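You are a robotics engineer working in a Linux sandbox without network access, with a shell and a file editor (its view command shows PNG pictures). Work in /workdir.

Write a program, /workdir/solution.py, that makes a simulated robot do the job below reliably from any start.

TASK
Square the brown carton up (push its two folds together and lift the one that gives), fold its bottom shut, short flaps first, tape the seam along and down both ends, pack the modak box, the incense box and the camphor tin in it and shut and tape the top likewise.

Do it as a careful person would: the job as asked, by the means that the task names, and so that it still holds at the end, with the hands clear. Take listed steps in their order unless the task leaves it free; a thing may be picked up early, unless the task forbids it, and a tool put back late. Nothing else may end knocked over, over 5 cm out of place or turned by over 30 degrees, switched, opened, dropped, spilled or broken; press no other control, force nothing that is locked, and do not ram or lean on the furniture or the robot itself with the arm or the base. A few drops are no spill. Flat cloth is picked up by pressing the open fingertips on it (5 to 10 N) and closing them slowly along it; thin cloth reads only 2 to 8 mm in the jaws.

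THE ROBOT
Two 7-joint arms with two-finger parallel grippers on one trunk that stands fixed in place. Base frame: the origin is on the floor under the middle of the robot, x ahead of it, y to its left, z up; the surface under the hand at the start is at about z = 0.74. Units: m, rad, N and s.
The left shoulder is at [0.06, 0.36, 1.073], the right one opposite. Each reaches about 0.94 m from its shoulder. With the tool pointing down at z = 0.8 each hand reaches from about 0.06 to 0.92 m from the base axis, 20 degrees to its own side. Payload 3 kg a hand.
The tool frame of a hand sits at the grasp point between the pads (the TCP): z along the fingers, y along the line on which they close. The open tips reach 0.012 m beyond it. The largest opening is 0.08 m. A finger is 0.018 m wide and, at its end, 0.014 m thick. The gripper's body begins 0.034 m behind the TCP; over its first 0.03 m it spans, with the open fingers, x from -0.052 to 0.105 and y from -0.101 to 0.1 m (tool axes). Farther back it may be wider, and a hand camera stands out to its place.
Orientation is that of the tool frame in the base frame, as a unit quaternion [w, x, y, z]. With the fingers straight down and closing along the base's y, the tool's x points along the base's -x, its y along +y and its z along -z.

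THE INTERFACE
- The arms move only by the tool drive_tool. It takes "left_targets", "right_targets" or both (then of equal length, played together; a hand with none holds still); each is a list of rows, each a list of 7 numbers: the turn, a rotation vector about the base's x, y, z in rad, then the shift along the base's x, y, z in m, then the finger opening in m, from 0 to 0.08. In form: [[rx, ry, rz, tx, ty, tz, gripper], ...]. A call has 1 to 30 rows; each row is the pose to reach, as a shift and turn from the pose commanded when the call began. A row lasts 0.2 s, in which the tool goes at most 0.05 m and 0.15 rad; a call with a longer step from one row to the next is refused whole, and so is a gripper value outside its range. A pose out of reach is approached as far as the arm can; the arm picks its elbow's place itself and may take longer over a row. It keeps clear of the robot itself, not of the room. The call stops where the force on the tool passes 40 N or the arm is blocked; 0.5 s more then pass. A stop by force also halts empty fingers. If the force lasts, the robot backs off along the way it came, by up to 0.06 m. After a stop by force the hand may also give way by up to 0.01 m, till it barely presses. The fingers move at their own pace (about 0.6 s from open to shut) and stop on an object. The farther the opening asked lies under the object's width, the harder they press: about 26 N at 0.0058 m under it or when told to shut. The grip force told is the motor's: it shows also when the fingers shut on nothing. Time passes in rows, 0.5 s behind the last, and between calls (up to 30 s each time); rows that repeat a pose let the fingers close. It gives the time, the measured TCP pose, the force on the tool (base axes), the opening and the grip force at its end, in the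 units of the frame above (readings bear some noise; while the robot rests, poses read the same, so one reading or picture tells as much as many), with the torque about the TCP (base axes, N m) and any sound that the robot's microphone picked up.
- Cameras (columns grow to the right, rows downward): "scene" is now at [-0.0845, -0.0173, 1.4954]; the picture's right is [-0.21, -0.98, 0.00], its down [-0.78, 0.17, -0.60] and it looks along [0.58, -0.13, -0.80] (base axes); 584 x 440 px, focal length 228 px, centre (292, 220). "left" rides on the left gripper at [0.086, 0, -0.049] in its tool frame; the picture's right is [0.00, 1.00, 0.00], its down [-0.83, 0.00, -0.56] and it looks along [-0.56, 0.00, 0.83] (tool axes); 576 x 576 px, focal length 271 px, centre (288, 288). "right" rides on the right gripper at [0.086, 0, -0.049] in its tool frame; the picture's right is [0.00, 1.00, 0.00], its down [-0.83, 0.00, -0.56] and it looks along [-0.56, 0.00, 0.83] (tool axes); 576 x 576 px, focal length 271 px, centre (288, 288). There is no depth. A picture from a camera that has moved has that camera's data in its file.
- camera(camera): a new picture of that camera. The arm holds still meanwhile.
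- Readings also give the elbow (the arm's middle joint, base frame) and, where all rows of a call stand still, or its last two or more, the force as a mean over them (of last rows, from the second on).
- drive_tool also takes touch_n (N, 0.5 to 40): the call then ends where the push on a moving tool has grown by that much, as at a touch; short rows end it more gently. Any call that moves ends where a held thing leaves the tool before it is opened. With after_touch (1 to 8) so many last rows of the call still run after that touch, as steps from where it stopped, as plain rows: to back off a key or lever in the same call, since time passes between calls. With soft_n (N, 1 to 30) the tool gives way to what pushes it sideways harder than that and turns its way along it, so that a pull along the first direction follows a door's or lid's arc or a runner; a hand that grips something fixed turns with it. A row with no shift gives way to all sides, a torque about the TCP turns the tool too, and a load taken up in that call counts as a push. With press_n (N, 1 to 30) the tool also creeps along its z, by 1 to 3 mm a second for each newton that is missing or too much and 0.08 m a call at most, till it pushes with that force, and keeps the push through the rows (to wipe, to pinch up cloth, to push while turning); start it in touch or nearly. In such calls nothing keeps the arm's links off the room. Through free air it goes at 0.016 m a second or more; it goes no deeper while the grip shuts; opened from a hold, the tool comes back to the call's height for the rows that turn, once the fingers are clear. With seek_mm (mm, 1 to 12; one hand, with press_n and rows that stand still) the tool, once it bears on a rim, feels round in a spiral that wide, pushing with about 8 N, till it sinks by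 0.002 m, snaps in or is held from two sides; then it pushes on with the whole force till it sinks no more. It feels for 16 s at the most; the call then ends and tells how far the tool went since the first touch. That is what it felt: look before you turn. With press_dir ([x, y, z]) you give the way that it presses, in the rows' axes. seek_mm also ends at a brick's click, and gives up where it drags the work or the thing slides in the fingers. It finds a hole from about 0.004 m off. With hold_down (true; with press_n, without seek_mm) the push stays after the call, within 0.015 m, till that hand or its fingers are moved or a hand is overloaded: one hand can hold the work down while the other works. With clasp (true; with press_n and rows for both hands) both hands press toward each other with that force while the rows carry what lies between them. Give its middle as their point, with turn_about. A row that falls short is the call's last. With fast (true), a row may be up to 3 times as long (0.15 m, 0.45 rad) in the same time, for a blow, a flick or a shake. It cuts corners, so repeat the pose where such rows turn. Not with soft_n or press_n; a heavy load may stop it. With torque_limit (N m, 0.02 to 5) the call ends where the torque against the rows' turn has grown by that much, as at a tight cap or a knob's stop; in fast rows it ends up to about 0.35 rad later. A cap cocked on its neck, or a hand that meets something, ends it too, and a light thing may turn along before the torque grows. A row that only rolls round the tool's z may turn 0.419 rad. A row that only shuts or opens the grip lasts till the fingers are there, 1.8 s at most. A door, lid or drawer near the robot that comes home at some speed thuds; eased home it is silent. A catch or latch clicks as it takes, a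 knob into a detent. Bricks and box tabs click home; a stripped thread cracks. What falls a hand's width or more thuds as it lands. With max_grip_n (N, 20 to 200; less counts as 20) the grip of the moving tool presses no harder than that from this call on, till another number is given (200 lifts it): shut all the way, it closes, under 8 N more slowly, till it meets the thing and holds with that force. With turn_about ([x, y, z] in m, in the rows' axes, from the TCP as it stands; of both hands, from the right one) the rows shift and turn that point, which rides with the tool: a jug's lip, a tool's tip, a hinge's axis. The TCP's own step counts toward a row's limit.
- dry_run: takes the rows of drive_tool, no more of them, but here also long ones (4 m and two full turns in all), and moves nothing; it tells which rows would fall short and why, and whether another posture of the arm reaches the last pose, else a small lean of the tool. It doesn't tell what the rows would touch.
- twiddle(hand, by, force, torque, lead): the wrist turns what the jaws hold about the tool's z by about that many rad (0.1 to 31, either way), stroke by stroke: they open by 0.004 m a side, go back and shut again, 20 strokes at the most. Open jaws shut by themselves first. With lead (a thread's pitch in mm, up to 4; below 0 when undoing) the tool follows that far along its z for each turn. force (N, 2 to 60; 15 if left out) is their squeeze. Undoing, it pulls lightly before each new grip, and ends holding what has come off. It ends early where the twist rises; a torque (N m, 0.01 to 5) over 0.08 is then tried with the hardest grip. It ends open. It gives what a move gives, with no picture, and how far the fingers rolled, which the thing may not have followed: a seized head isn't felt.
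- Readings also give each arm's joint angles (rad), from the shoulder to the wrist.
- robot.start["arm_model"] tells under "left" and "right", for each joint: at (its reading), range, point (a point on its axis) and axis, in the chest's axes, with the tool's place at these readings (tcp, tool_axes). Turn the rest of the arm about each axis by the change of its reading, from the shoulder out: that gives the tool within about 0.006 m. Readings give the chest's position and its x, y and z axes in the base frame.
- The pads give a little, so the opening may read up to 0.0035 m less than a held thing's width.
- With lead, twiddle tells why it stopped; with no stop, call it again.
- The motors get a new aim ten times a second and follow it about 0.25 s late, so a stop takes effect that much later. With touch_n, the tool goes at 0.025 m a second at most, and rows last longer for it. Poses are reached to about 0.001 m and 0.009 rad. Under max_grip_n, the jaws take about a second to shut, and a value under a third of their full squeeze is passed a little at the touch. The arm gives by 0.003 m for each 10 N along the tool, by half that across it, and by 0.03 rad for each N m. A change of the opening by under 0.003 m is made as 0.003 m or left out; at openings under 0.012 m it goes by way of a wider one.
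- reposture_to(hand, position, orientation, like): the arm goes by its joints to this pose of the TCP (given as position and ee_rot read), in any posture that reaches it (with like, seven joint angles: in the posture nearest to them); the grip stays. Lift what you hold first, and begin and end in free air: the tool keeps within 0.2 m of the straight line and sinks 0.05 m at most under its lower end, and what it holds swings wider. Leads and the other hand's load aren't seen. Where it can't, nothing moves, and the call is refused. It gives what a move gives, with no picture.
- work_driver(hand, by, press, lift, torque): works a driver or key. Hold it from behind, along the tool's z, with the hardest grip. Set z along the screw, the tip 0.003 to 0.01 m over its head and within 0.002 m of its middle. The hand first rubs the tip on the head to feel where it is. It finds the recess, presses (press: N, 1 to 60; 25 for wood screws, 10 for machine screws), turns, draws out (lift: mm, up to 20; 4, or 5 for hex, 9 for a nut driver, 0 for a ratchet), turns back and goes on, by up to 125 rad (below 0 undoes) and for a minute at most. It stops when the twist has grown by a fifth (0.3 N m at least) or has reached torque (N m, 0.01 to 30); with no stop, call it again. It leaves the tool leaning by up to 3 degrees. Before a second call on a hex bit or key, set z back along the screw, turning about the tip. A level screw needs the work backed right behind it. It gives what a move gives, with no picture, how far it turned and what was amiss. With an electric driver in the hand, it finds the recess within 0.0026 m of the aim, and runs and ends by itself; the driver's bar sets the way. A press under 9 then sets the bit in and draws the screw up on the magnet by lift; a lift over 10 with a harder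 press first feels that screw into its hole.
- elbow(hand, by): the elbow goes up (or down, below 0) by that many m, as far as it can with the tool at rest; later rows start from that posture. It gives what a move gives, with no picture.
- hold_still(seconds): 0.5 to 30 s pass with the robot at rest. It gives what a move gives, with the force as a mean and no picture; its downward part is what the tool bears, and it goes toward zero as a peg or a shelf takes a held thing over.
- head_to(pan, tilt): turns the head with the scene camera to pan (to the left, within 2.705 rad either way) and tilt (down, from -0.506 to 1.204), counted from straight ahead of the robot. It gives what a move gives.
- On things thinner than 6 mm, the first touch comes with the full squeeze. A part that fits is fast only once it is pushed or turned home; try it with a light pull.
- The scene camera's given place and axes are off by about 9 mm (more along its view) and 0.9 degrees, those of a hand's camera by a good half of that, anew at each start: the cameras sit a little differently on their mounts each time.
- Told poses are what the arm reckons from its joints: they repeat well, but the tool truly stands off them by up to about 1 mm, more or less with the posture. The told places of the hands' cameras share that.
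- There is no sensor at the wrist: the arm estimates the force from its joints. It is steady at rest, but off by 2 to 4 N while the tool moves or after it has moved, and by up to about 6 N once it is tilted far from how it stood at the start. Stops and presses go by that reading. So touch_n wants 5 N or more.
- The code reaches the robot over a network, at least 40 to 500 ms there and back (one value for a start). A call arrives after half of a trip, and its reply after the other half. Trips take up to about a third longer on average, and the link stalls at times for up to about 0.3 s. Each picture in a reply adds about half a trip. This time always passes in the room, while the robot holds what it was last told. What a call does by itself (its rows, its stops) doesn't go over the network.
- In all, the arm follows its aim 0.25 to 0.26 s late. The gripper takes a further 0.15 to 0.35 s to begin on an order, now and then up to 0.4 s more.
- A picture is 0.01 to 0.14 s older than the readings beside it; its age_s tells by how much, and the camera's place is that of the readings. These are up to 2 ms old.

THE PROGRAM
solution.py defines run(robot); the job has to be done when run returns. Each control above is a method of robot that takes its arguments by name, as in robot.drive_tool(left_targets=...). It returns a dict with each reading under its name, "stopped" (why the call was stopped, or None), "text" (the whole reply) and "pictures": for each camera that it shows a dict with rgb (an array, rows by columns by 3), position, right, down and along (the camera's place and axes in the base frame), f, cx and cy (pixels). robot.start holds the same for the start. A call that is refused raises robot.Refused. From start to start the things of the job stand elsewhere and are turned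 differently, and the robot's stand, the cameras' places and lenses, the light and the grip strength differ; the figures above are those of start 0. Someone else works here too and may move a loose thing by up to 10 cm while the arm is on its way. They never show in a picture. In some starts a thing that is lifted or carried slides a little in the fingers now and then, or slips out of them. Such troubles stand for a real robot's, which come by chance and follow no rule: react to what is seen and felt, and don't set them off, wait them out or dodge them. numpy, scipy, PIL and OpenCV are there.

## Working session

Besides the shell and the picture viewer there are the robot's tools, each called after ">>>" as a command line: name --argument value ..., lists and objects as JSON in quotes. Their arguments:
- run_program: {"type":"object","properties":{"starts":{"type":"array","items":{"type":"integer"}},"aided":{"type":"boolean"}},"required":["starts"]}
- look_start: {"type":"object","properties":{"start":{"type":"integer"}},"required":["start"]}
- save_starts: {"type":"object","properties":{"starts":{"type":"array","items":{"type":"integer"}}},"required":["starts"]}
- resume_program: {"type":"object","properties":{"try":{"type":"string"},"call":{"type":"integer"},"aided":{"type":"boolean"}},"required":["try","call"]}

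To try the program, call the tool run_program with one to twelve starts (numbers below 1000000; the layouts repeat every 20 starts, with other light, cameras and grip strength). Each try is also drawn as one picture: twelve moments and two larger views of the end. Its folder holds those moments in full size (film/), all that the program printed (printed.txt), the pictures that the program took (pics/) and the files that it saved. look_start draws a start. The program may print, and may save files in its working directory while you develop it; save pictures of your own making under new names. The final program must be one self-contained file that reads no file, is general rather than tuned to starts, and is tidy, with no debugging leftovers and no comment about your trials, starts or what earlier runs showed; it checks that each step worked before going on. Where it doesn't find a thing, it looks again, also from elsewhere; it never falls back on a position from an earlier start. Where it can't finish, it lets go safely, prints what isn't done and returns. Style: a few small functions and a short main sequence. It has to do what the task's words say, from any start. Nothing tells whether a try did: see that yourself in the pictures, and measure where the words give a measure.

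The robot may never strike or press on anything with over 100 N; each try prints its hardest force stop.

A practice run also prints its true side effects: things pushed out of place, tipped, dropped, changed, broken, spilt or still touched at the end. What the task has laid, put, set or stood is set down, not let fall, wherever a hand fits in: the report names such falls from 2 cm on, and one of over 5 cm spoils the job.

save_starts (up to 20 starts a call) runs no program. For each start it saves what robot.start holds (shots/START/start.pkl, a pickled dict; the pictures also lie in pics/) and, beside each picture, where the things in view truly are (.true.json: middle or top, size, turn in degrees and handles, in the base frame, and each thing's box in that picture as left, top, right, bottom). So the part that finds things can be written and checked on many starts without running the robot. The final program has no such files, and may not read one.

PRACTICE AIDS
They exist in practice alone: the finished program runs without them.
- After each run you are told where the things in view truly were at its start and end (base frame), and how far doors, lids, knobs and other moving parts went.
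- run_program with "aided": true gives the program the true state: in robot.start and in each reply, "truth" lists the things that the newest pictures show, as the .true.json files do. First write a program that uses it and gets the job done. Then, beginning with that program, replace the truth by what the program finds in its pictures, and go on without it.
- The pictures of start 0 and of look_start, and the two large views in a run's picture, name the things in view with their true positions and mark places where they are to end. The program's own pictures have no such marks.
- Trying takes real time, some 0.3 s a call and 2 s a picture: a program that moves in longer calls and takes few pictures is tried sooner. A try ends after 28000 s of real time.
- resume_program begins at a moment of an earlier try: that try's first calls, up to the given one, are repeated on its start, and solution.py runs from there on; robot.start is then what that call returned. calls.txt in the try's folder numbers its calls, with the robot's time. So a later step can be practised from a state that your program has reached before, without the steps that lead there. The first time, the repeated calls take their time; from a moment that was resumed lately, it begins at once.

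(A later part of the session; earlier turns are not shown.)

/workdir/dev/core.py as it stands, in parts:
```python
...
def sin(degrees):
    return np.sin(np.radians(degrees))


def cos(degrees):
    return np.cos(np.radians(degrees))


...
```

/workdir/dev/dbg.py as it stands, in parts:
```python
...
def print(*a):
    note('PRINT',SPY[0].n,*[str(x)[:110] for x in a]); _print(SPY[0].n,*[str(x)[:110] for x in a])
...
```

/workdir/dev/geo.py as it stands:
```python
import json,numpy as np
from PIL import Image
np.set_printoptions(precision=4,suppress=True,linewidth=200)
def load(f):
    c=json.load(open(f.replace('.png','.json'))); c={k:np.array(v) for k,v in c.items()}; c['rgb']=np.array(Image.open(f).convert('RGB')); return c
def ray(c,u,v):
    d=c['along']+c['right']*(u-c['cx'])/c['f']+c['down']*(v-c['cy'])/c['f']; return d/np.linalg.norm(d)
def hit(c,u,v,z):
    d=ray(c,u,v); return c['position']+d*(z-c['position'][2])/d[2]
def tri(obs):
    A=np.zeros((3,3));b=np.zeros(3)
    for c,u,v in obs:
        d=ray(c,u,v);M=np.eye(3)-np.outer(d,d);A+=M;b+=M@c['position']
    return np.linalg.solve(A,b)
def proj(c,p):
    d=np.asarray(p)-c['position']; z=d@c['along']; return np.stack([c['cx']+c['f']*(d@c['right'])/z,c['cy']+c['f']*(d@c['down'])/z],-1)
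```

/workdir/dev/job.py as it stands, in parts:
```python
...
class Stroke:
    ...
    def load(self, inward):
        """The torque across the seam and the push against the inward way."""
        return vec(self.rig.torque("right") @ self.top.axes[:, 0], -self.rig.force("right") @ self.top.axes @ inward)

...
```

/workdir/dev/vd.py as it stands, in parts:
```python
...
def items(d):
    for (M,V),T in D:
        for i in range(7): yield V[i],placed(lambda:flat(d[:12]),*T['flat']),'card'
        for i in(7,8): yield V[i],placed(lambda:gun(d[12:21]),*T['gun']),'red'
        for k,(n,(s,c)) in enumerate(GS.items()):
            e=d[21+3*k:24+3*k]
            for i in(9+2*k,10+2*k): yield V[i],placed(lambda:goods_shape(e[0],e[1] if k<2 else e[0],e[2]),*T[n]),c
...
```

```bash
cd /workdir/dev; sed -n 420,490p job.py; cat see.py; cat eyes.py
```

```text
            fold_long_flaps(self.rig, box.raised(box.top), near)

    def tape(self):
        box = self.box
        left, right = box.ends_taped()
        if box.seam_taped() and left and right:
            return True
        if right and not left:      # the roller presses harder on the right end, so the bare end goes there
            self.expected = self.spot
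            slide(self.rig, box, self.spot.turned(-90), box.top)
            slide(self.rig, self.spot.turned(90), self.spot, box.top)
        elif box.at(self.taping_spot):
            self.fetch_gun()
            tape_seam(self.rig, box.raised(box.top))
            lay_gun(self.rig, self.gun_home if box.top == UPRIGHT_TOP else self.gun_spot)
        else:
            self.slide_to(self.taping_spot)

    def set_upright(self):
        box = self.box
        if box.top == UPRIGHT_TOP:
            if max(box.folds[:2]) < -30:
                return True
            spread_long_flaps(self.rig, box.raised(box.top))
        elif box.at(self.spot):
            turn_over(self.rig, box)
        else:
            self.slide_to(self.spot)

    def put_in(self, name):
        if self.taken == name and self.box.content(name) > 0.12 * SIZES[name][0] * SIZES[name][1]:
            return True
        self.taken, self.taken_from = name, self.eyes.close_in("left", name, 0, 0.08)
        pack(self.rig, name, self.taken_from, self.box)

    def tidy(self):
        self.rig.rest()
        gun = self.eyes.find("tape gun")
        if gun.gap(self.gun_home) < 0.025 and abs(gun.yaw - self.gun_home.yaw) < 15:
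            return True
        self.fetch_gun()
        lay_gun(self.rig, self.gun_home)


def run(robot):
    job = Job(robot)
    steps = {"find the things": lambda: job.complete(job.survey, None),
             "square up the carton": lambda: job.complete(job.erect, ERECTING),
             "fold the bottom": lambda: job.complete(job.fold, BOTTOM[:4]),
             "tape the bottom": lambda: job.complete(job.tape, BOTTOM[3:]),
             "turn the carton over": lambda: job.complete(job.set_upright, TURNING),
             **{f"pack the {name}": lambda name=name: job.complete(job.put_in, TOP[:1], name) for name in GOODS},
             "fold the top": lambda: job.complete(job.fold, TOP[:4]),
             "tape the top": lambda: job.complete(job.tape, TOP[3:]),
             "put the tape gun back": lambda: job.complete(job.tidy, None)}
    for done, step in enumerate(steps.values()):
        try:
            step()
        except Trouble as trouble:
            with suppress(Trouble, robot.Refused):
                job.let_go()
            print(f"Stopped: {trouble}. Not done: {', '.join(list(steps)[done:])}.")
            return
    print("The carton is packed and taped.")
# Per colour: its range of hues in degrees, and the saturation at which it counts in full.
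COLOURS = {"card": (16, 100, 0.3), "red": (-25, 15, 0.45), "yellow": (37, 100, 0.3),
           "green": (105, 180, 0.45), "purple": (250, 330, 0.45), "tape": (18, 50, 0.62)}
CELL = 0.004
WORKSPACE = np.stack(np.meshgrid(np.arange(0.05, 0.95, CELL), np.arange(-0.8, 0.45, CELL)), -1)


def block(xs, ys, hs):
    return np.array([(x, y, h) for x in xs for y in ys for h in hs])


def drum(x, y, radius, hs):
    return np.array([(x + radius * cos(a), y + radius * sin(a), h) for a in range(0, 360, 15) for h in hs])


def lying_shape(angle):
    """The carton on its side with its short walls raised by the angle; flat, it is centred on the origin."""
    heel, slope, parts = vec(0, 0.171, 0.002), rot(X, -angle), []
    for start, axes, length, wall in ((heel, np.eye(3), 0.202, 0.0495), (heel + 0.002 * Z, slope, 0.141, 0.0455),
                                      (heel - 0.202 * Y + 0.001 * Z, slope, 0.141, 0.0455),
                                      (heel - 0.141 * slope @ Y + 0.004 * Z, np.eye(3), 0.202, 0.0495)):
        parts += [start + block((-half, half), (inset - length, -inset), (-SKIN, SKIN)) @ axes.T
                  for half, inset in ((wall, 0), (0.119, 0.003))]
    return parts


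def carton_shape(top, shear, *folds):
    """The standing carton; folds are the inward angles of the near, far, left and right flap on top."""
    parts = [block((-SHORT - SKIN, SHORT + SKIN), (-LONG - 0.001, LONG + 0.001), (top - 0.098, top - 0.002))]
    for inward, fold in zip((X, -X, -Y, Y), folds):
        out, half, inset = (SHORT, LONG - 0.004, 0) if inward[0] else (LONG, SHORT - 0.004, 0.003)
        for h, up, angle in ((top - inset, Z, fold), (top - 0.097 + inset, -Z, 0 if top > 0.15 else 90)):
            axes = [np.cross(Z, inward), inward * sin(angle) + up * cos(angle), inward * cos(angle) - up * sin(angle)]
            parts.append(h * Z - out * inward + block((-half, half), (0, FLAP), (-SKIN, SKIN)) @ axes)
    return [part @ [vec(cos(shear), sin(shear), 0), Y, Z] for part in parts]


def gun_shape():
    """The tape gun's red parts, its handle and its hub, about the point where it is gripped."""
    return [block((-0.099, 0.032), (-0.011, 0.011), (0.03, 0.043)), drum(0.09, 0.027, 0.0375, (0.054, 0.055))]


def goods_shape(length, width, height):
    return [drum(0, 0, length / 2, (0, height)) if length == width else block((-length / 2, length / 2), (-width / 2, width / 2), (0, height))]


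def placed(shape, x, y, yaw, *details):
    place = Place(x, y, yaw)
    return [place.origin + part @ place.axes.T for part in shape(*details)]


def fill(canvas, outlines):
    for pixels in outlines:
        cv2.fillConvexPoly(canvas, cv2.convexHull(np.int32(np.clip(pixels, -4000, 4000) * 16)), 1, shift=4)
    return canvas


def sample(image, pixels):
    pixels = np.float32(pixels).reshape(len(pixels), -1, 2)
    return cv2.remap(image, pixels, None, cv2.INTER_LINEAR, borderValue=np.nan)


class View:
    """A picture, balanced to the grey table, and its camera; `mount` corrects the camera's told pose."""

    def __init__(self, picture, mount):
        self.mount, self.position = mount, vec(*picture["position"])
        self.axes = np.column_stack([picture[axis] for axis in ("right", "down", "along")])
        self.f, self.centre = picture["f"], vec(picture["cx"], picture["cy"])
        rgb = cv2.GaussianBlur(np.float32(picture["rgb"]) + 6, (0, 0), 0.6)
        table = block(np.arange(0.28, 0.66, 0.01), np.arange(-0.7, 0.3, 0.01), [TABLE])
        shades = cv2.remap(rgb, np.float32([self.project(table)]), None, cv2.INTER_NEAREST)[0]
        shades = shades[(shades.min(1) > 0.72 * shades.max(1)) & (shades.max(1) < 255)]
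        cast = np.median(shades / shades.mean(1, keepdims=True), 0) if len(shades) > 20 else np.ones(3)
        self.hue, self.saturation, _ = cv2.split(cv2.cvtColor(np.float32(rgb / cast / 255), cv2.COLOR_RGB2HSV))

    def project(self, points):
        local = ((points - self.position) @ self.axes - self.mount[:3]) @ Rotation.from_rotvec(self.mount[3:]).as_matrix()
        return self.centre + self.f * local[..., :2] / np.maximum(local[..., 2:], 0.01)

    def amount(self, colour):
        """How much each pixel shows of a colour, from 0 to 1, with print on a face closed over."""
        low, high, full = COLOURS[colour]
        amount = np.float32(np.minimum(self.saturation / full, 1) * ((self.hue - low) % 360 < high - low))
        outlines, _ = cv2.findContours(np.uint8(amount > 0.6), cv2.RETR_EXTERNAL, cv2.CHAIN_APPROX_SIMPLE)
        solid = cv2.drawContours(np.zeros_like(amount), outlines if colour in ("yellow", "green", "purple") else [], -1, 1, -1)
        return np.maximum(amount, cv2.erode(solid, None))

    def search(self, shape, colour, details, guess, yaws):
        """The heading and place at which the shape's image best covers the colour and stands out from its surroundings."""
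        height = np.concatenate(shape(*details))[:, 2].mean() + TABLE
        plane = np.dstack([WORKSPACE, np.full(WORKSPACE.shape[:2], height)])
        seen = np.nan_to_num(np.clip(2 * sample(self.amount(colour), self.project(plane)) - 0.7, 0, 1))
        best = (-np.inf, guess.x, guess.y, guess.yaw)
        for yaw in yaws:
            parts = [part - self.position for part in placed(shape, guess.x, guess.y, yaw, *details)]
            flat = [(self.position + part * (height - self.position[2]) / part[:, 2:])[:, :2] for part in parts]
            body = fill(np.zeros((161, 161), np.float32), [(part - (guess.x, guess.y)) / CELL + 80 for part in flat])
            rim = cv2.dilate(body, np.ones((9, 9))) - body
            score = cv2.filter2D(seen, -1, body / body.sum() - 0.7 * rim / rim.sum(), borderType=cv2.BORDER_CONSTANT)
            best = max(best, (score.max(), *WORKSPACE.reshape(-1, 2)[score.argmax()], yaw))
        return Place(*best[1:])

    def outline(self, parts):
        """Points on the outline of the parts' image, as weights of their corners, and the outward normals there."""
        pixels = [self.project(part) for part in parts]
        corners, weights, normals, first = np.concatenate(pixels), [], [], 0
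        unit = np.eye(len(corners))
        for part in pixels:
            hull = cv2.convexHull(np.float32(part), returnPoints=False)[:, 0] + first
            for i, j in zip(hull, np.roll(hull, -1)):
                dx, dy = corners[j] - corners[i]
                count = int(min(np.hypot(dx, dy) / 5 + 0.8, 100))
                weights += [unit[i] + (unit[j] - unit[i]) * (k + 0.5) / count for k in range(count)]
                normals += [vec(dy, -dx) / max(np.hypot(dx, dy), 1e-6)] * count
            first += len(part)
        weights, normals = np.array(weights), np.array(normals)
        beyond = self.project(weights @ np.concatenate(parts)) + 2 * normals
        bare = sample(fill(np.zeros_like(self.hue), pixels), beyond)[:, 0] < 0.5
        return weights[bare], normals[bare]

    def edges(self, parts, amount, reach):
        """For each outline point, the nearest pixel across the outline at which the colour ends."""
        weights, normals = self.outline(parts)
        points = weights @ np.concatenate(parts)
        if not len(points):
            return weights, normals, normals, np.zeros(0, bool)
        span = int(np.clip(reach * self.f / np.linalg.norm(points.mean(0) - self.position), 3, 40))
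        steps = np.arange(-span - 3, span + 4)
        profile = sample(amount, self.project(points)[:, None] + steps[:, None] * normals[:, None])
        drop = np.nan_to_num(profile[:, :-4] + profile[:, 1:-3] - profile[:, 3:-1] - profile[:, 4:]) / 2
        at = (drop * (1 - 0.5 * np.abs(steps[2:-2]) / span))[:, 1:-1].argmax(1) + 1
        before, peak, after = (drop[np.arange(len(at)), at + k] for k in (-1, 0, 1))
        offset = steps[at + 2] + np.clip((after - before) / (2 * np.maximum(2 * peak - before - after, 0.01)), -1, 1)
        return weights, normals, self.project(points) + offset[:, None] * normals, peak > 0.25


def fit(views, shape, colour, start, slack, mounts=()):
    """Adjust place, heading and details, and any given mounts, until the shape's outline lies on the colour's edges.

    Gives these values and the share of the outline that then lies on an edge.
    """
    count, amounts = len(start), [view.amount(colour) for view in views]
    values = start = np.concatenate([start, *mounts])

    def misses(values):
        for mount, part in zip(mounts, values[count:].reshape(-1, 6)):
            mount[:] = part
        corners = np.concatenate(placed(shape, *values[:count]))
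        return np.concatenate([((view.project(weights @ corners) - targets) * normals).sum(1)[found]
                               for view, (weights, normals, targets, found) in zip(views, marks)])

    for reach, blur in ((0.03, 5), (0.02, 3), (0.01, 1.5), (0.005, 0.8), (0.004, 0.6)):
        marks = [view.edges(placed(shape, *values[:count]), amount, reach) for view, amount in zip(views, amounts)]
        values = least_squares(lambda v: np.concatenate([misses(v) / blur, 1.5 * (v - start) / slack]), values,
                               x_scale=slack, loss="soft_l1" if blur > 2 else "cauchy", max_nfev=15).x
    return values[:count], (np.abs(misses(values)) < 2.5).sum() / max(20, sum(len(mark[0]) for mark in marks))
CAMERA, SIGHT = vec(0.086, 0, -0.049), vec(-0.41, 0, 0.91)      # a hand's camera and its clear line of sight
SLACK = vec(0.03, 0.03, 15)                                     # how far a place and a heading may be off
SIZES = {"modak box": (0.1, 0.055, 0.04), "incense box": (0.085, 0.045, 0.03), "camphor tin": (0.048, 0.048, 0.035)}

# Per thing: its shape, its colour and the headings that are tried for it.
KINDS = {"flat carton": (lambda: lying_shape(2), "card", range(-45, 46, 9)),
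         "tape gun": (gun_shape, "red", range(-60, 61, 10)),
         "modak box": (lambda: goods_shape(*SIZES["modak box"]), "yellow", range(-170, 0, 20)),
         "incense box": (lambda: goods_shape(*SIZES["incense box"]), "purple", range(-170, 0, 20)),
         "camphor tin": (lambda: goods_shape(*SIZES["camphor tin"]), "green", [-90])}


def gaze(target, yaw, pitch, distance):
    """The hand's pose that has the target in clear view of its camera."""
    turn = rot(Z, yaw) @ rot(Y, pitch) @ down(0)
    return target - turn @ (CAMERA + distance * SIGHT), turn, OPEN


def refine(view, name, guess):
    """A thing's place near the guess, or None."""
    shape, colour, yaws = KINDS[name]
    (x, y, yaw), share = fit([view], shape, colour, vec(guess.x, guess.y, guess.yaw), SLACK)
    return Place(x, y, yaw if len(yaws) > 1 else guess.yaw) if share > 0.45 else None


def pick_out(view, name):
    """A thing's place anywhere in the view, or None."""
    shape, colour, yaws = KINDS[name]
    return refine(view, name, view.search(shape, colour, (), view.search(shape, colour, (), Place(0.45, -0.15), yaws), yaws))


class Carton(Place):
    """The carton as fitted to views, starting from a state: the height of its top and its shape's details."""

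    def __init__(self, views, guess, top, *details):
        shape = lying_shape if top == FLAT_TOP else lambda *details: carton_shape(top, *details)
        guess = guess or views[0].search(shape, "card", details, Place(0.45, -0.15), range(-60, 61, 8))
        values, self.share = fit(views, shape, "card", vec(guess.x, guess.y, guess.yaw, *details),
                                 vec(*SLACK, *[6] * len(details)))
        super().__init__(*values[:3])
        self.views, self.top, self.folds = views, top, values[4:]
        self.angle = values[3] + (0 if top == FLAT_TOP else 90)
        self.merit = self.share + (0 if min(details[1:], default=0) < 90 else 0.2 if self.seam_taped() else -0.2)

    def at(self, place):
        return self.gap(place) < 0.015 and abs(self.yaw - place.yaw) < 4

    def content(self, name):
        """The largest area that shows in a thing's colour through the carton's opening."""
        rim, areas = self.origin + block((-SHORT, SHORT), (-LONG, LONG), [self.top]) @ self.axes.T, []
        for view in self.views[1:]:
            opening = fill(np.zeros_like(view.hue), [view.project(rim)])
            vivid = (view.amount(KINDS[name][1]) > 0.9) & (view.saturation > 0.36)
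            areas.append((vivid * opening).sum() / opening.sum() * 4 * SHORT * LONG)
        return max(areas)

    def tape_at(self, y, h, views):
        """Whether the middle of the carton is there more saturated than the card beside it."""
        points = np.array([self.point(x, y, h) for x in (-0.045, -0.012, 0.012, 0.045)])
        shades = [sample(view.saturation, view.project(points))[:, 0] for view in views]
        return any(min(b - a, c - d) > 0.08 for a, b, c, d in shades)

    def seam_taped(self):
        return sum(self.tape_at(y, self.top, self.views[1:]) for y in np.linspace(-0.085, 0.085, 7)) >= 6

    def ends_taped(self):
        """Whether tape runs down the left end, and whether down the right one."""
        return [all(self.tape_at(side * LONG, self.top - depth, [view]) for depth in (0.016, 0.032, 0.048))
                for side, view in zip((1, -1), self.views[1:])]


class Eyes:
    """The three cameras, with the corrections of their mounts."""

    def __init__(self, rig):
        self.rig, self.mounts = rig, {camera: np.zeros(6) for camera in ("scene", *HANDS)}

    def view(self, camera):
        return View(self.rig.robot.camera(camera=camera)["pictures"][camera], self.mounts[camera])

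    def views(self):
        """Ever more views of the table: from the head, then from each hand."""
        yield self.view("scene")
        for hand, y, yaw in (("left", 0.1, -170), ("right", -0.45, 170), ("left", -0.15, -90), ("right", -0.2, 90)):
            self.rig.move(**{hand: gaze(vec(0.45, y, TABLE), yaw, 0, 0.45)})
            view = self.view(hand)
            self.rig.rest(hand)
            yield view

    def find(self, name):
        for view in self.views():
            place = pick_out(view, name)
            if place:
                return place
        raise Trouble(f"the {name} is nowhere to be seen")

    def calibrate(self):
        """Correct the cameras' mounts until views of the flat carton from all sides agree."""
        flat, views = self.find("flat carton"), [self.view("scene")]
        for hand, side in zip(HANDS, (1, -1)):
            for yaw, pitch, distance in ((20, 0, 0.24), (90, 0, 0.48), (170, 15, 0.24)):
                self.rig.move(**{hand: gaze(flat.origin, -side * yaw, pitch, distance)})
                views.append(self.view(hand))
            self.rig.rest(hand)
        for mount in self.mounts.values():
            mount[:] = 0
        slack = np.concatenate([SLACK, *(size * vec(0.009, 0.009, 0.018, 0.016, 0.016, 0.016) for size in (1, 0.55, 0.55))])
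        _, share = fit(views, *KINDS["flat carton"][:2], vec(flat.x, flat.y, flat.yaw), slack, list(self.mounts.values()))
        if share < 0.7:
            raise Trouble("the views of the flat carton do not agree")

    def close_in(self, hand, name, ahead, low):
        """Come down over a thing, looking on the way, until it proves to lie where it was last seen."""
        place = None
        self.rig.rest()
        for _ in range(4):
            place = place or self.find(name)
            self.rig.move(**{hand: place.tip(ahead, 0, 0.24, down(0), OPEN)})
            view = self.view(hand)
            place = refine(view, name, place) or pick_out(view, name)
            if not place:
                self.rig.rest(hand)
                continue
            self.rig.move(**{hand: [place.tip(ahead, 0, h, down(0)) for h in (0.2, low)]})
            seen = refine(self.view(hand), name, place)
            if seen and seen.gap(place) < 0.01:
                return seen
        raise Trouble(f"the {name} is not where it was seen")

    def carton(self, guess, states):
        """Look at the carton from the head and over both its ends, and tell which of the states it is in."""
        for _ in range(4):
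            self.rig.move(left=guess.tool(0, 0.15, 0.4, down(-90), OPEN), right=guess.tool(0, -0.15, 0.4, down(90), OPEN))
            views = [self.view(camera) for camera in self.mounts]
            found = [Carton(views, guess, *state) for state in states]
            if max(carton.share for carton in found) < 0.7:
                found = [max(carton, Carton(views, None, *state), key=lambda carton: carton.merit) for carton, state in zip(found, states)]
            best = found[np.argmax([carton.merit + 0.03 * progress for progress, carton in enumerate(found)])]
            if best.share > 0.6 and best.gap(guess) < 0.04 and abs(best.yaw - guess.yaw) < 12:
                return best
            guess = best
        raise Trouble("the carton does not look as it should")
```

```bash
cd /workdir/dev; cat dbg.py tail.py build.sh part.sh sm.sh tr.sh; ls ../runs | tail -40; du -sh ../runs; df -h /workdir
```

```text
# ---------------- development layer ----------------
import json, functools, time
np.set_printoptions(precision=3, suppress=True, linewidth=220)
RNG = vec(2.86,1.73,2.86,3.04,2.86,3.12,2.08), vec(-2.86,-1.73,-2.86,.1,-2.86,-.58,-3.65)
SPY=[]; LOG=open('log.txt','w')
def note(*a):
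    _print(*a,file=LOG,flush=True)
_print=print
def print(*a):
    note('PRINT',SPY[0].n,*[str(x)[:110] for x in a]); _print(SPY[0].n,*[str(x)[:110] for x in a])
class Spy:
    def __init__(s, robot): s.r=robot; s.Refused=robot.Refused; s.start=robot.start; s.n=0; s.T={}; s.reset(); s.verbose=False; s.Q=np.eye(3); s.G=0; s.held={}; s.take(robot.start); SPY.append(s)
    def reset(s): s.F={h:0 for h in HANDS}; s.m={h:(9,0) for h in HANDS}; s.snd=[]
    def take(s, r):
        T=r.get('truth'); T=T.get('things') if isinstance(T,dict) else T
        s.fresh={t['name']:t for t in T or []}; s.T.update(s.fresh)
    def __getattr__(s, name):
        def f(**kw):
            s.n+=1
            try: r=getattr(s.r,name)(**kw)
            except s.Refused as e: note('  REFUSED',s.n,name,e); raise
            s.take(r)
            if name=='camera' and s.fresh: json.dump(s.fresh,open(f'truth_{s.n:03d}_{kw["camera"]}.json','w'))
            if 'left_position' in r:
                for h in HANDS:
                    s.F[h]=max(s.F[h],np.linalg.norm(r[h+'_contact_force'])); q=vec(*r[h+'_joint angles']); m=np.minimum(RNG[0]-q,q-RNG[1]); s.m[h]=min(s.m[h],(round(float(m.min()),2),int(m.argmin())+1))
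                    w=r[h+'_gripper_width']
                    if w>.015 and r[h+'_grasp_force']>10:
                        o=r[h+'_ee_rot']; R=Rotation.from_quat([*o[1:],o[0]]).as_matrix()
                        for k,t in s.fresh.items():
                            if 'carton' in k: continue
                            d=np.concatenate([R.T@(vec(*p)-r[h+'_position']) for p in [t['centre'],*t.get('handles',[])]])*1e3
                            if np.linalg.norm(d[:3])<(130 if 'gun' in k else 40) and (k not in s.held or np.abs(d-s.held[k]).max()>3): s.held[k]=d; note('  held',s.n,k,d.round(0),'w%.4f'%w)
                ex=[l for l in r['text'].split('\n') if not l.startswith(('clock','left_','right_','chest','head pan','left joints allow','right joints allow','stops so far','heard'))]
                s.snd+=[f'{s.n}:'+l[7:90].strip().replace('rip, ','r').replace('rip','r') for l in r['text'].split('\n') if l.startswith('heard')]
                s.G=max(s.G,r['right_grasp_force'])
                if name=='drive_tool':
                    note('   .' if not ex else '  !!',f'[{s.n}]',*[f"{h[0]} {vec(*r[h+'_position'])} F{(s.Q.T@vec(*r[h+'_contact_force'])).round(0)} T{(s.Q.T@vec(*r[h+'_ft_torque']))[0]:.2f} w{r[h+'_gripper_width']:.4f}" for h in HANDS],s.state()[:50],' | '.join(ex)[:260],*[l[7:] for l in r['text'].split('\n') if l.startswith('heard')])
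                    note('   q' if not ex else '  !q',*[np.round(r[h+'_joint angles'],2) for h in HANDS])
            return r
        return f
    def box(s):
        T=s.fresh; W={n.split()[2]:vec(*t['centre']) for n,t in T.items() if n.endswith(' wall')}
        if 'left' in W and 'right' in W:
            d=W['left']-W['right']; c=(W['left']+W['right'])/2; return c[0],c[1],c[2],np.degrees(np.arctan2(d[1],d[0]))%180-90
        if 'brown carton' in T and W:
            t=T['brown carton']; yaw=(t['yaw']+180)%180-90; c=vec(*t['centre']); o=[w for w in W.values()]
            c=c+np.sign((o[0]-c)@rot(Z,yaw)@X)*.072*rot(Z,yaw)@X
            return c[0],c[1],c[2],yaw
    def state(s):
        T=s.fresh; b=s.box()
        return ('(%.3f,%.3f,%.3f,%.0f) '%b if b else '')+' '.join(f"{''.join(w[0] for w in n.split()[2:])}={T[n]['now']:.0f}" for n in sorted(T) if 'now' in T[n] and abs(T[n]['now'])>4 and not n.endswith(('left wall','back wall')))
def traced(fn):
    @functools.wraps(fn)
    def g(rig,*a,**k):
        s=rig.robot; s.reset(); n=s.n; s.Q=next((p.axes for p in a if isinstance(p,Place)),np.eye(3))
        try: return fn(rig,*a,**k)
        finally:
            note(f"{fn.__name__[:9]} {n}-{s.n} F{s.F['left']:.0f}/{s.F['right']:.0f}",*[f'{h[0]}{s.m[h]}' for h in HANDS if s.m[h][0]<.15],*s.snd,*([f'G{s.G:.0f}'] if fn.__name__=='take_gun' else []))
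    return g
for _n in 'slide square_up stand_upturned set_square fold_short_flaps fold_long_flaps take_gun lay_gun tape_seam turn_over spread_long_flaps pack'.split(): globals()[_n]=traced(globals()[_n])
_fit=fit; _vi=View.__init__; _ec=Eyes.carton; _ci=Carton.__init__; ALT=[]
def _vinit(s,p,m): _vi(s,p,m); s.rgb=p['rgb']; s.n=SPY[0].n; s.truth=dict(SPY[0].fresh)
View.__init__=_vinit
def fit(views,shape,colour,start,slack,mounts=()):
    v,q=_fit(views,shape,colour,start,slack,mounts); t=''; T={k:x for w in views for k,x in w.truth.items()}
    n={'yellow':'modak box','purple':'incense box','green':'camphor tin','red':'red tape gun'}.get(colour)
    if n in T:
        x=T[n]; c=vec(*x['centre']) if colour!='red' else vec(*x['handles'][0])+.04*rot(Z,x['yaw'])@X
        t='err %.0f %.0f %.0f'%(*(v[:2]-c[:2])*1e3,(v[2]-x['yaw']+90)%180-90 if colour!='green' else 0)
    if len(views)!=3: note(f'  see {views[-1].n} {colour}{len(views)} {v[0]:.3f} {v[1]:.3f} {v[2]:.1f} q{q:.2f}',t,*[(m*[1e3,1e3,1e3,57.3,57.3,57.3]).round(1) for m in mounts])
    else: ALT.append((q,placed(shape,*v)))
    return v,q
def _carton(e,guess,states):
    ALT.clear(); s=SPY[0]; c=None
    try: c=_ec(e,guess,states); return c
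    finally:
        if c:
            s.fresh={k:x for w in c.views for k,x in w.truth.items()}; parts=[p for q,p in ALT if q==c.share][0]; ims=[]
            note(f'  box {s.n} {c.x:.3f} {c.y:.3f} {c.yaw:.1f} top{c.top} a{c.angle:.0f}',c.folds.round(0),'T'*c.seam_taped()+''.join(a*b for a,b in zip('LR',c.ends_taped())),'q',*['%.0f'%(100*q) for q,_ in ALT],s.state())
            for w in c.views:
                im=w.rgb.copy(); k,_,tt,f=w.edges(parts,w.amount('card'),.004); P=w.project(k@np.concatenate(parts))
                for p,a,g in zip(P,tt,f): cv2.circle(im,tuple(np.int32(p+.5)),1,(0,255,0) if g and np.linalg.norm(p-a)<1.5 else (0,0,255) if g else (255,0,0),-1)
                m=np.int32(np.clip(P.mean(0),150,(im.shape[1]-150,im.shape[0]-150))) if len(P) else (200,200); ims.append(im[m[1]-150:m[1]+150,m[0]-150:m[0]+150])
            cv2.imwrite(f'see_{s.n:03d}.png',np.hstack(ims)[...,::-1])
            json.dump(dict(place=[c.x,c.y,c.yaw],top=c.top,angle=c.angle,folds=c.folds.tolist(),mounts=[w.mount.tolist() for w in c.views],pos=[w.position.tolist() for w in c.views]),open(f'see_{s.n:03d}.json','w'))
        else: note('  box FAILED',s.n,*['%.0f'%(100*q) for q,_ in ALT])
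Eyes.carton=_carton

def inspect(rig,top):
    rig.move(left=top.tip(0,.15,.16,down(-90),OPEN),right=top.tip(0,-.15,.16,down(90),OPEN))
    rig.move(left=top.tip(0,.135,.03,rot(X,-12)@down(-90),OPEN),right=top.tip(0.02,-.135,.03,rot(X,5)@down(90),OPEN))
    rig.robot.camera(camera='left'); rig.robot.camera(camera='right')

_cn=Carton.content
def _content(c,name):
    a=_cn(c,name); note('content',name,'%.1f'%(a*1e4)); return a
Carton.content=_content
_run=run
def run(robot):
    spy=Spy(robot); _run(spy); note('END',spy.n)
    for c in('scene','left','right'): spy.camera(camera=c)
#!/bin/bash
cd /workdir/dev; cat "$@" > ../solution.py; python3 -m py_compile ../solution.py
#!/bin/bash
# part.sh run_for_mounts 'body' [extra file]
cd /workdir/dev
M=$(python3 -c "import glob,json;print(json.load(open(sorted(glob.glob('/workdir/runs/$1/see_*.json'))[0]))['mounts'])")
cat > _part.py <<EOT
def run(robot):
    job=Job(Spy(robot)); rig=job.rig; eyes=job.eyes; pic=lambda c='scene':rig.robot.camera(camera=c)
    for m,v in zip(eyes.mounts.values(),$M): m[:]=v
    for h in HANDS:
        if rig.now[h+'_grasp_force']>5: rig.aim[h][2]=SHUT
    try:
$(echo "$2" | sed 's/^/        /')
    except Trouble as e: print('TROUBLE',e); pic(); pic('left'); pic('right')
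EOT
./build.sh core.py see.py eyes.py job.py dbg.py $3 _part.py
#!/bin/bash
# sm.sh run starts... : compact summary
r=$1; shift
for s in "$@"; do L=/workdir/runs/${r}_start$s/log.txt; echo -n "== $s "; grep -hE "^(tape_seam|take_gun)" $L | sed -E 's/[0-9]+:r/r/g; s/[0-9]+:s/s/g; s/^take_gun.*G/G/; s/tape_seam [0-9-]+//; s/snap/S/g' | tr '\n' '|'; echo; grep -hE "^[a-z_]+ [0-9]+-[0-9]+ F" $L | awk '{split(substr($3,2),f,"/"); m=substr($4,3)+0; if (f[1]>29||f[2]>29||($4 ~ /^[lr]\(/ && m<0.07 && $1!="tape_seam")) printf "%s %s %s %s %s; ", $1,$2,$3,$4,$5}'; grep -h "^content" $L | awk '{printf "%s ",$NF}'; echo; done
#!/bin/bash
# tr.sh run from to : compact right-hand trace
./tl.sh $1 '[0-9]+' 400 | sed -n "/^\[$2\]/,/^\[$3\]/p" | sed -E 's/\] \[[^]]*\] r/]/; s/\(0\.([0-9]+),-0\.([0-9]+),0\.[0-9]+,(-?[0-9]+)\)/\1,\2,\3/; s/ r?w=[0-9]*//' | cut -c1-${4:-120}
067_start26
068_start40
068_start41
068_start42
068_start43
068_start44
068_start45
068_start46
068_start47
068_start48
068_start49
069_start45
070_start50
070_start51
070_start52
070_start53
070_start54
070_start55
070_start56
070_start57
070_start58
070_start59
071_start52
072_start52
073_start52
074_start45
075_start52
076_start52
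077_start50
077_start55
077_start58
077_start59
077_start60
077_start61
077_start62
077_start63
077_start64
077_start65
078_start59
079_start59
2.2G	../runs
Filesystem      Size  Used Avail Use% Mounted on
/dev/vda        252G  3.9G   78G   5% /
```

```bash
cd /workdir/dev; cat layouts.py; python3 layouts.py 2>&1 | head -40; cat kin.py; cat _part.py; grep -hE "PRINT|take_gun|lay_gun|!!" ../runs/079_start59/log.txt | cut -c1-200 | head -70
```

```text
import json,numpy as np,cv2,pickle
from geo import *
tiles=[]
S=400 # px per m
for s in range(20):
    c=load(f'/workdir/shots/{s}/pics/000_scene.png'); T=json.load(open(f'/workdir/shots/{s}/pics/000_scene.true.json')); T=T if isinstance(T,list) else T['things']
    xs=np.arange(.95,.15,-1/S); ys=np.arange(.42,-.78,-1/S)
    P=np.stack([*np.meshgrid(xs,ys,indexing='ij'),np.full((len(xs),len(ys)),.74)],-1); uv=proj(c,P).astype('f4')
    im=cv2.remap(c['rgb'],uv[...,0],uv[...,1],cv2.INTER_CUBIC).copy()
    px=lambda p:(int((.42-p[1])*S),int((.95-p[0])*S))
    for t in T:
        if 'size' in t and 'centre' in t:
            a=np.radians(t['yaw']);u=np.array([np.cos(a),np.sin(a)]);v=np.array([-u[1],u[0]]);c0=np.array(t['centre'][:2])
            cv2.polylines(im,[np.array([px(c0+i*u*t['size'][0]/2+j*v*t['size'][1]/2) for i,j in((1,1),(1,-1),(-1,-1),(-1,1))])],True,(0,255,255),1)
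    for x in (.3,.5,.7):
        for y in(.2,0,-.2,-.4,-.6): cv2.circle(im,px((x,y)),2,(255,0,0) if y else (0,0,255),-1)
    cv2.putText(im,str(s),(5,22),0,.8,(255,0,0),2); tiles.append(im)
M=np.vstack([np.hstack(tiles[i*4:i*4+4]) for i in range(5)]); Image.fromarray(M).save('/workdir/pics/a.png'); print(M.shape)
(1600, 1920, 3)
import pickle, numpy as np
from lib import *
ST=pickle.load(open('/workdir/shots/15/start.pkl','rb'))
class Arm:
    def __init__(s,h):
        m=ST['arm_model'][h]; c=np.array(ST['chest position']); s.h=h
        s.at=np.array(m['at']); s.rng=np.array(m['range']); s.pt=np.array(m['point'])+c; s.ax=np.array([unit(a) for a in m['axis']])
        s.tcp=np.array(m['tcp'])+c; s.R=Rot.from_matrix(np.array(m['tool_axes']).T).as_matrix()
    def fk(s,q):
        R=np.eye(3); t=np.zeros(3); P=[];A=[]
        for i in range(7):
            p=R@s.pt[i]+t; a=R@s.ax[i]; P.append(p);A.append(a)
            d=q[i]-s.at[i]; K=np.array([[0,-a[2],a[1]],[a[2],0,-a[0]],[-a[1],a[0],0]]); Q=np.eye(3)+np.sin(d)*K+(1-np.cos(d))*K@K
            R=Q@R; t=Q@(t-p)+p
        return R@s.tcp+t,R@s.R,np.array(P),np.array(A)
    def ik(s,p,R,q,it=60,null=0.05):
        q=np.array(q,float); mid=s.rng.mean(1); half=(s.rng[:,1]-s.rng[:,0])/2
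        for k in range(it):
            p0,R0,P,A=s.fk(q); e=np.r_[p-p0,.3*rv(R@R0.T)]
            J=np.vstack([np.cross(A,p0-P).T,.3*A.T]); Ji=J.T@np.linalg.inv(J@J.T+1e-4*np.eye(6))
            x=(q-mid)/half; g=-np.sign(x)*np.abs(x)**3*null*4
            dq=Ji@e+(np.eye(7)-Ji@J)@g*(k<it-8); dq*=min(1,.3/np.abs(dq).max())
            q=np.clip(q+dq,s.rng[:,0],s.rng[:,1])
        p0,R0,P,A=s.fk(q); err=np.linalg.norm(np.r_[p-p0,.3*rv(R@R0.T)])
        return q,err,np.minimum(q-s.rng[:,0],s.rng[:,1]-q).min()
    def path(s,W,q,verbose=True):
        cur=s.fk(q)[:2]; out=[]
        for p,R in W:
            d=rv(R@cur[1].T); k=int(max(1,np.linalg.norm(p-cur[0])/.04,np.linalg.norm(d)/.15)); worst=0;mm=9
            for j in range(1,k+1):
                q,e,m=s.ik(cur[0]+(p-cur[0])*j/k,Rot.from_rotvec(d*j/k).as_matrix()@cur[1],q,it=14); worst=max(worst,e);mm=min(mm,m)
            cur=(p,R); out.append((q,worst,mm))
            if verbose: P=s.fk(q)[2]; print(np.round(p,3),'q',np.round(q,2),'err %.3f marg %.2f'%(worst,mm),'elb',np.round(P[3],2),'wr',np.round(P[5],2))
        return out
ARM={h:Arm(h) for h in('left','right')}
if __name__=='__main__':
    print(ARM['right'].fk([-0.138,-0.278,-0.199,2.567,-0.072,0.85,-0.283])[:2])
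    q=[-0.138,-0.278,-0.199,2.567,-0.072,0.85,-0.283]
    for yaw in (0,30,60,90,120):
        print('tool z yaw',yaw)
        Q=rot(Z,yaw); s_=Q@Y; R0=frame(Q@X,-s_); c=V(.45,-.13,.84); W=[(V(.45,-.4,1.05),down(10))]
        for sp,a in((-.11,45),(-.1,20),(.1,0),(.11,-45)):
            u=s_*np.sin(a*D)-Z*np.cos(a*D); R=frame(Q@X,np.cross(-(Q@X),u)); W.append((c+s_*sp-.19*u,R))
        ARM['right'].path(W,q)
def run(robot):
    job=Job(Spy(robot)); rig=job.rig; eyes=job.eyes; pic=lambda c='scene':rig.robot.camera(camera=c)
    for m,v in zip(eyes.mounts.values(),[[0.015414374876847298, -0.006222124467779893, -0.012786735363410144, -0.018182538003480197, -0.0001712275456699573, 0.013539517427554566], [0.0021181467623339334, -0.0009107959289470967, -0.0038890360764916687, 0.015842415858665058, 0.005047774450103415, 0.003035806818175595], [0.0018888373967244, -0.0033419133833078748, 0.007988343243335751, -0.0011095901255268256, -0.0015024859493223985, 0.0009934502591090833]]): m[:]=v
    for h in HANDS:
        if rig.now[h+'_grasp_force']>5: rig.aim[h][2]=SHUT
    try:
        gun=Place(.401,-.446,1.1); rig.rest(); rs=np.random.RandomState(1); Q=lambda:" ".join("%4.1f"%v for v in rig.now["right_joint angles"])
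        for i in range(24):
            rig.move(right=gun.tip(.03,0,.24,down(0),OPEN)); rig.move(right=[gun.tip(.03,0,h,down(0)) for h in (.2,.12)])
            gun=refine(eyes.view("right"),"tape gun",gun) or gun
            try:
                take_gun(rig,gun); a=Q()
                st=Stroke(rig,Place(.42,-.17,-33).raised(.167)); st.roll(.03,(.05,.12,0),(.18,.1,10)); rig.reposture("right",*rig.aim["right"][:2],[-1.23,-.33,.88,2.08,.61,2.42,.18])
                note("X %.3f %.3f %3.0f |"%(gun.x,gun.y,gun.yaw),a)
                gun=Place(rs.uniform(.36,.53),rs.uniform(-.62,-.42) if i%2 else rs.uniform(-.47,-.41),rs.uniform(-8,20)); lay_gun(rig,gun)
            except Trouble as e:
                note("X TROUBLE %.3f %.3f %3.0f"%(gun.x,gun.y,gun.yaw),e,Q())
                if rig.holds("right"): gun=Place(.47,-.55,15); lay_gun(rig,gun)
                else: rig.rest("right"); gun=eyes.find("tape gun")
            rig.rest("right")
    except Trouble as e: print('TROUBLE',e); pic(); pic('left'); pic('right')
take_gun 6-11 F2/5 r(0.13, 4) G33
lay_gun 13-17 F2/3
take_gun 22-28 F2/4 G33
lay_gun 30-34 F2/3
take_gun 39-44 F2/5 r(0.06, 6) G33
lay_gun 46-50 F2/3
take_gun 55-60 F2/4 r(0.12, 4) G34
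lay_gun 62-66 F2/2
take_gun 71-76 F2/4 G34
lay_gun 78-82 F3/2
take_gun 87-93 F1/5 r(0.06, 4) G34
lay_gun 95-99 F2/3
take_gun 104-109 F2/4 G34
lay_gun 111-115 F1/3
take_gun 120-125 F3/4 r(0.13, 4) G34
lay_gun 127-131 F2/3
take_gun 136-141 F1/4 G34
lay_gun 143-147 F2/4
take_gun 152-157 F2/5 r(0.14, 6) G34
lay_gun 159-163 F1/3
take_gun 168-173 F3/5 G34
lay_gun 175-179 F2/5
take_gun 184-189 F2/4 r(0.12, 4) G34
lay_gun 191-195 F2/3 r(0.07, 6)
take_gun 200-205 F2/5 r(0.08, 6) G34
lay_gun 207-211 F2/4 r(0.14, 7)
take_gun 216-221 F2/5 r(0.07, 6) G34
lay_gun 223-227 F2/3
take_gun 232-237 F3/4 G34
lay_gun 239-243 F1/3
take_gun 248-254 F2/4 r(0.11, 4) G34
lay_gun 256-260 F2/3 r(-0.02, 6)
take_gun 265-271 F2/4 r(0.01, 6) G34
  !! [275] l [0.42 0.2  1.08] F[-2.  1.  0.] T-0.05 w0.0801 r [ 0.416 -0.463  0.78 ] F[ 1. -1. -2.] T-0.23 w0.0218 (0.480,-0.128,0.746,-6)  right hand out of reach, approached as far as the arm can: r
lay_gun 273-275 F2/3 r(0.0, 6)
lay_gun 275-279 F2/3
take_gun 284-289 F2/4 G34
lay_gun 291-295 F2/3
take_gun 300-305 F2/8 G34
lay_gun 307-311 F2/4 r(0.07, 6)
take_gun 316-321 F2/4 r(0.03, 6) G34
lay_gun 323-327 F2/2
take_gun 332-337 F2/4 G34
lay_gun 339-343 F2/3
take_gun 348-353 F2/4 r(0.11, 4) G34
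lay_gun 355-359 F2/3
take_gun 364-369 F2/4 G34
lay_gun 371-375 F3/2
take_gun 380-385 F2/4 G34
lay_gun 387-391 F3/3 r(0.01, 6)
```

```bash
cd /workdir/dev; python3 - <<'E'
import json,glob
import numpy as np
for s in range(20):
    T=json.load(open(f'/workdir/shots/{s}/pics/000_scene.true.json')); T=T if isinstance(T,list) else T['things']
    for t in T:
        if 'gun' in t['name']:
            a=np.radians(t['yaw']); c=np.array(t['handles'][0])[:2]+.04*np.array([np.cos(a),np.sin(a)])
            print(s,c.round(3),round(t['yaw']))
E
grep -h "^X" ../runs/079_start59/log.txt; grep -h "moved\|Someone\|other person" ../runs/07*/*.txt | head
```

```text
0 [ 0.464 -0.615] 19
1 [ 0.412 -0.502] 7
2 [ 0.405 -0.584] 3
3 [ 0.431 -0.52 ] 0
4 [ 0.368 -0.564] 14
5 [ 0.419 -0.474] 2
6 [ 0.383 -0.475] 10
7 [ 0.406 -0.585] 15
8 [ 0.416 -0.481] 22
9 [ 0.419 -0.584] 2
10 [ 0.37  -0.517] 2
11 [ 0.447 -0.576] 11
12 [ 0.511 -0.487] 19
13 [ 0.387 -0.473] 15
14 [ 0.378 -0.476] 17
15 [ 0.42  -0.526] 10
16 [ 0.431 -0.528] 11
17 [ 0.466 -0.447] 18
18 [ 0.37  -0.576] 10
19 [ 0.401 -0.446] 1
X 0.402 -0.446   1 | -0.5 -0.4  0.2  2.5  0.1  1.0 -0.5
X 0.431 -0.427  -8 | -0.5 -0.4  0.2  2.5  0.1  1.0 -0.5
X 0.413 -0.591  -5 | -0.5 -0.4  0.2  2.5  0.1  1.0 -0.5
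X 0.392 -0.449   3 | -0.5 -0.4  0.2  2.5  0.1  1.0 -0.5
X 0.452 -0.537  11 | -0.5 -0.4  0.2  2.5  0.1  1.0 -0.5
X 0.396 -0.417  -8 | -0.5 -0.4  0.2  2.5  0.1  1.0 -0.5
X 0.474 -0.537   8 | -0.5 -0.4  0.2  2.5  0.1  1.0 -0.5
X 0.385 -0.458  14 | -0.5 -0.4  0.2  2.5  0.1  1.0 -0.5
X 0.525 -0.557  11 | -0.5 -0.4  0.2  2.5  0.1  1.0 -0.5
X 0.509 -0.417  -6 | -0.5 -0.4  0.2  2.5  0.1  1.0 -0.5
X 0.368 -0.586  16 | -0.5 -0.4  0.2  2.5  0.1  1.0 -0.5
X 0.377 -0.445  19 | -0.5 -0.4  0.2  2.5  0.1  1.0 -0.5
X 0.452 -0.482   1 | -0.5 -0.4  0.2  2.5  0.1  1.0 -0.5
X 0.478 -0.421  -8 | -0.5 -0.4  0.2  2.5  0.1  1.0 -0.5
X 0.489 -0.423  13 | -0.5 -0.4  0.2  2.5  0.1  1.0 -0.5
X 0.408 -0.423  -5 | -0.5 -0.4  0.2  2.5  0.1  1.0 -0.5
X 0.437 -0.438  -0 | -0.5 -0.4  0.2  2.5  0.1  1.0 -0.5
X TROUBLE 0.409 -0.462  -7 a pose is out of reach -0.6  0.4  0.2  2.9 -0.0 -0.6 -0.2
X 0.471 -0.550  15 | -0.5 -0.4  0.2  2.5  0.1  1.0 -0.5
X 0.476 -0.578  -0 | -0.5 -0.4  0.2  2.5  0.1  1.0 -0.5
X 0.443 -0.468   8 | -0.5 -0.4  0.2  2.5  0.1  1.0 -0.5
X 0.385 -0.503  12 | -0.5 -0.4  0.2  2.5  0.1  1.0 -0.5
X 0.378 -0.446  12 | -0.5 -0.4  0.2  2.5  0.1  1.0 -0.5
X 0.431 -0.610   7 | -0.5 -0.4  0.2  2.5  0.1  1.0 -0.5
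X 0.473 -0.439  18 | -0.5 -0.4  0.2  2.5  0.1  1.0 -0.5
  REFUSED 157 reposture_to it found no way there; nothing moved
  REFUSED 159 reposture_to it found no way there; nothing moved
  REFUSED 162 reposture_to it found no way there; nothing moved
  REFUSED 13 reposture_to it found no way there; nothing moved
  REFUSED 16 reposture_to it found no way there; nothing moved
  REFUSED 33 reposture_to it found no way there; nothing moved
  REFUSED 36 reposture_to it found no way there; nothing moved
  REFUSED 53 reposture_to it found no way there; nothing moved
  REFUSED 56 reposture_to it found no way there; nothing moved
```

```bash
cd /workdir/dev; python3 - <<'E'
import glob,re,collections
import numpy as np
for L in sorted(glob.glob('/workdir/runs/0[67]*/log.txt')):
    seen=collections.defaultdict(list)
    for l in open(L):
        m=re.match(r'  see (\d+) (\w+?)1 (\S+) (\S+) (\S+) q(\S+)',l)
        if m and float(m[6])>.45: seen[m[2]].append((int(m[1]),float(m[3]),float(m[4]),float(m[5])))
        if l.startswith('take_gun') : seen['red'].append(None)
    out=[]
    for k,v in seen.items():
        if k=='card': continue
        if None in v: v=v[:v.index(None)]
        for a,b in zip(v,v[1:]):
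            if np.hypot(a[1]-b[1],a[2]-b[2])>.03: out.append((k,a,b))
    if out: print(L[14:25],out)
E
ls ../runs/077_start50 | head -30 | tr '\n' ' '
```

```text
068_start40 [('green', (307, 0.594, -0.019, -90.8), (324, 0.677, 0.028, -89.2))]
070_start53 [('purple', (284, 0.406, 0.156, -124.7), (288, 0.325, 0.174, -131.1))]
077_start50 [('green', (321, 0.553, 0.121, -88.7), (338, 0.491, 0.167, -90.8))]
calls.txt film film.png log.txt pics printed.txt see_030.json see_030.png see_046.json see_046.png see_063.json see_063.png see_081.json see_081.png see_096.json see_096.png see_108.json see_108.png see_132.json see_132.png see_147.json see_147.png see_217.json see_217.png see_232.json see_232.png see_251.json see_251.png see_263.json see_263.png 
```

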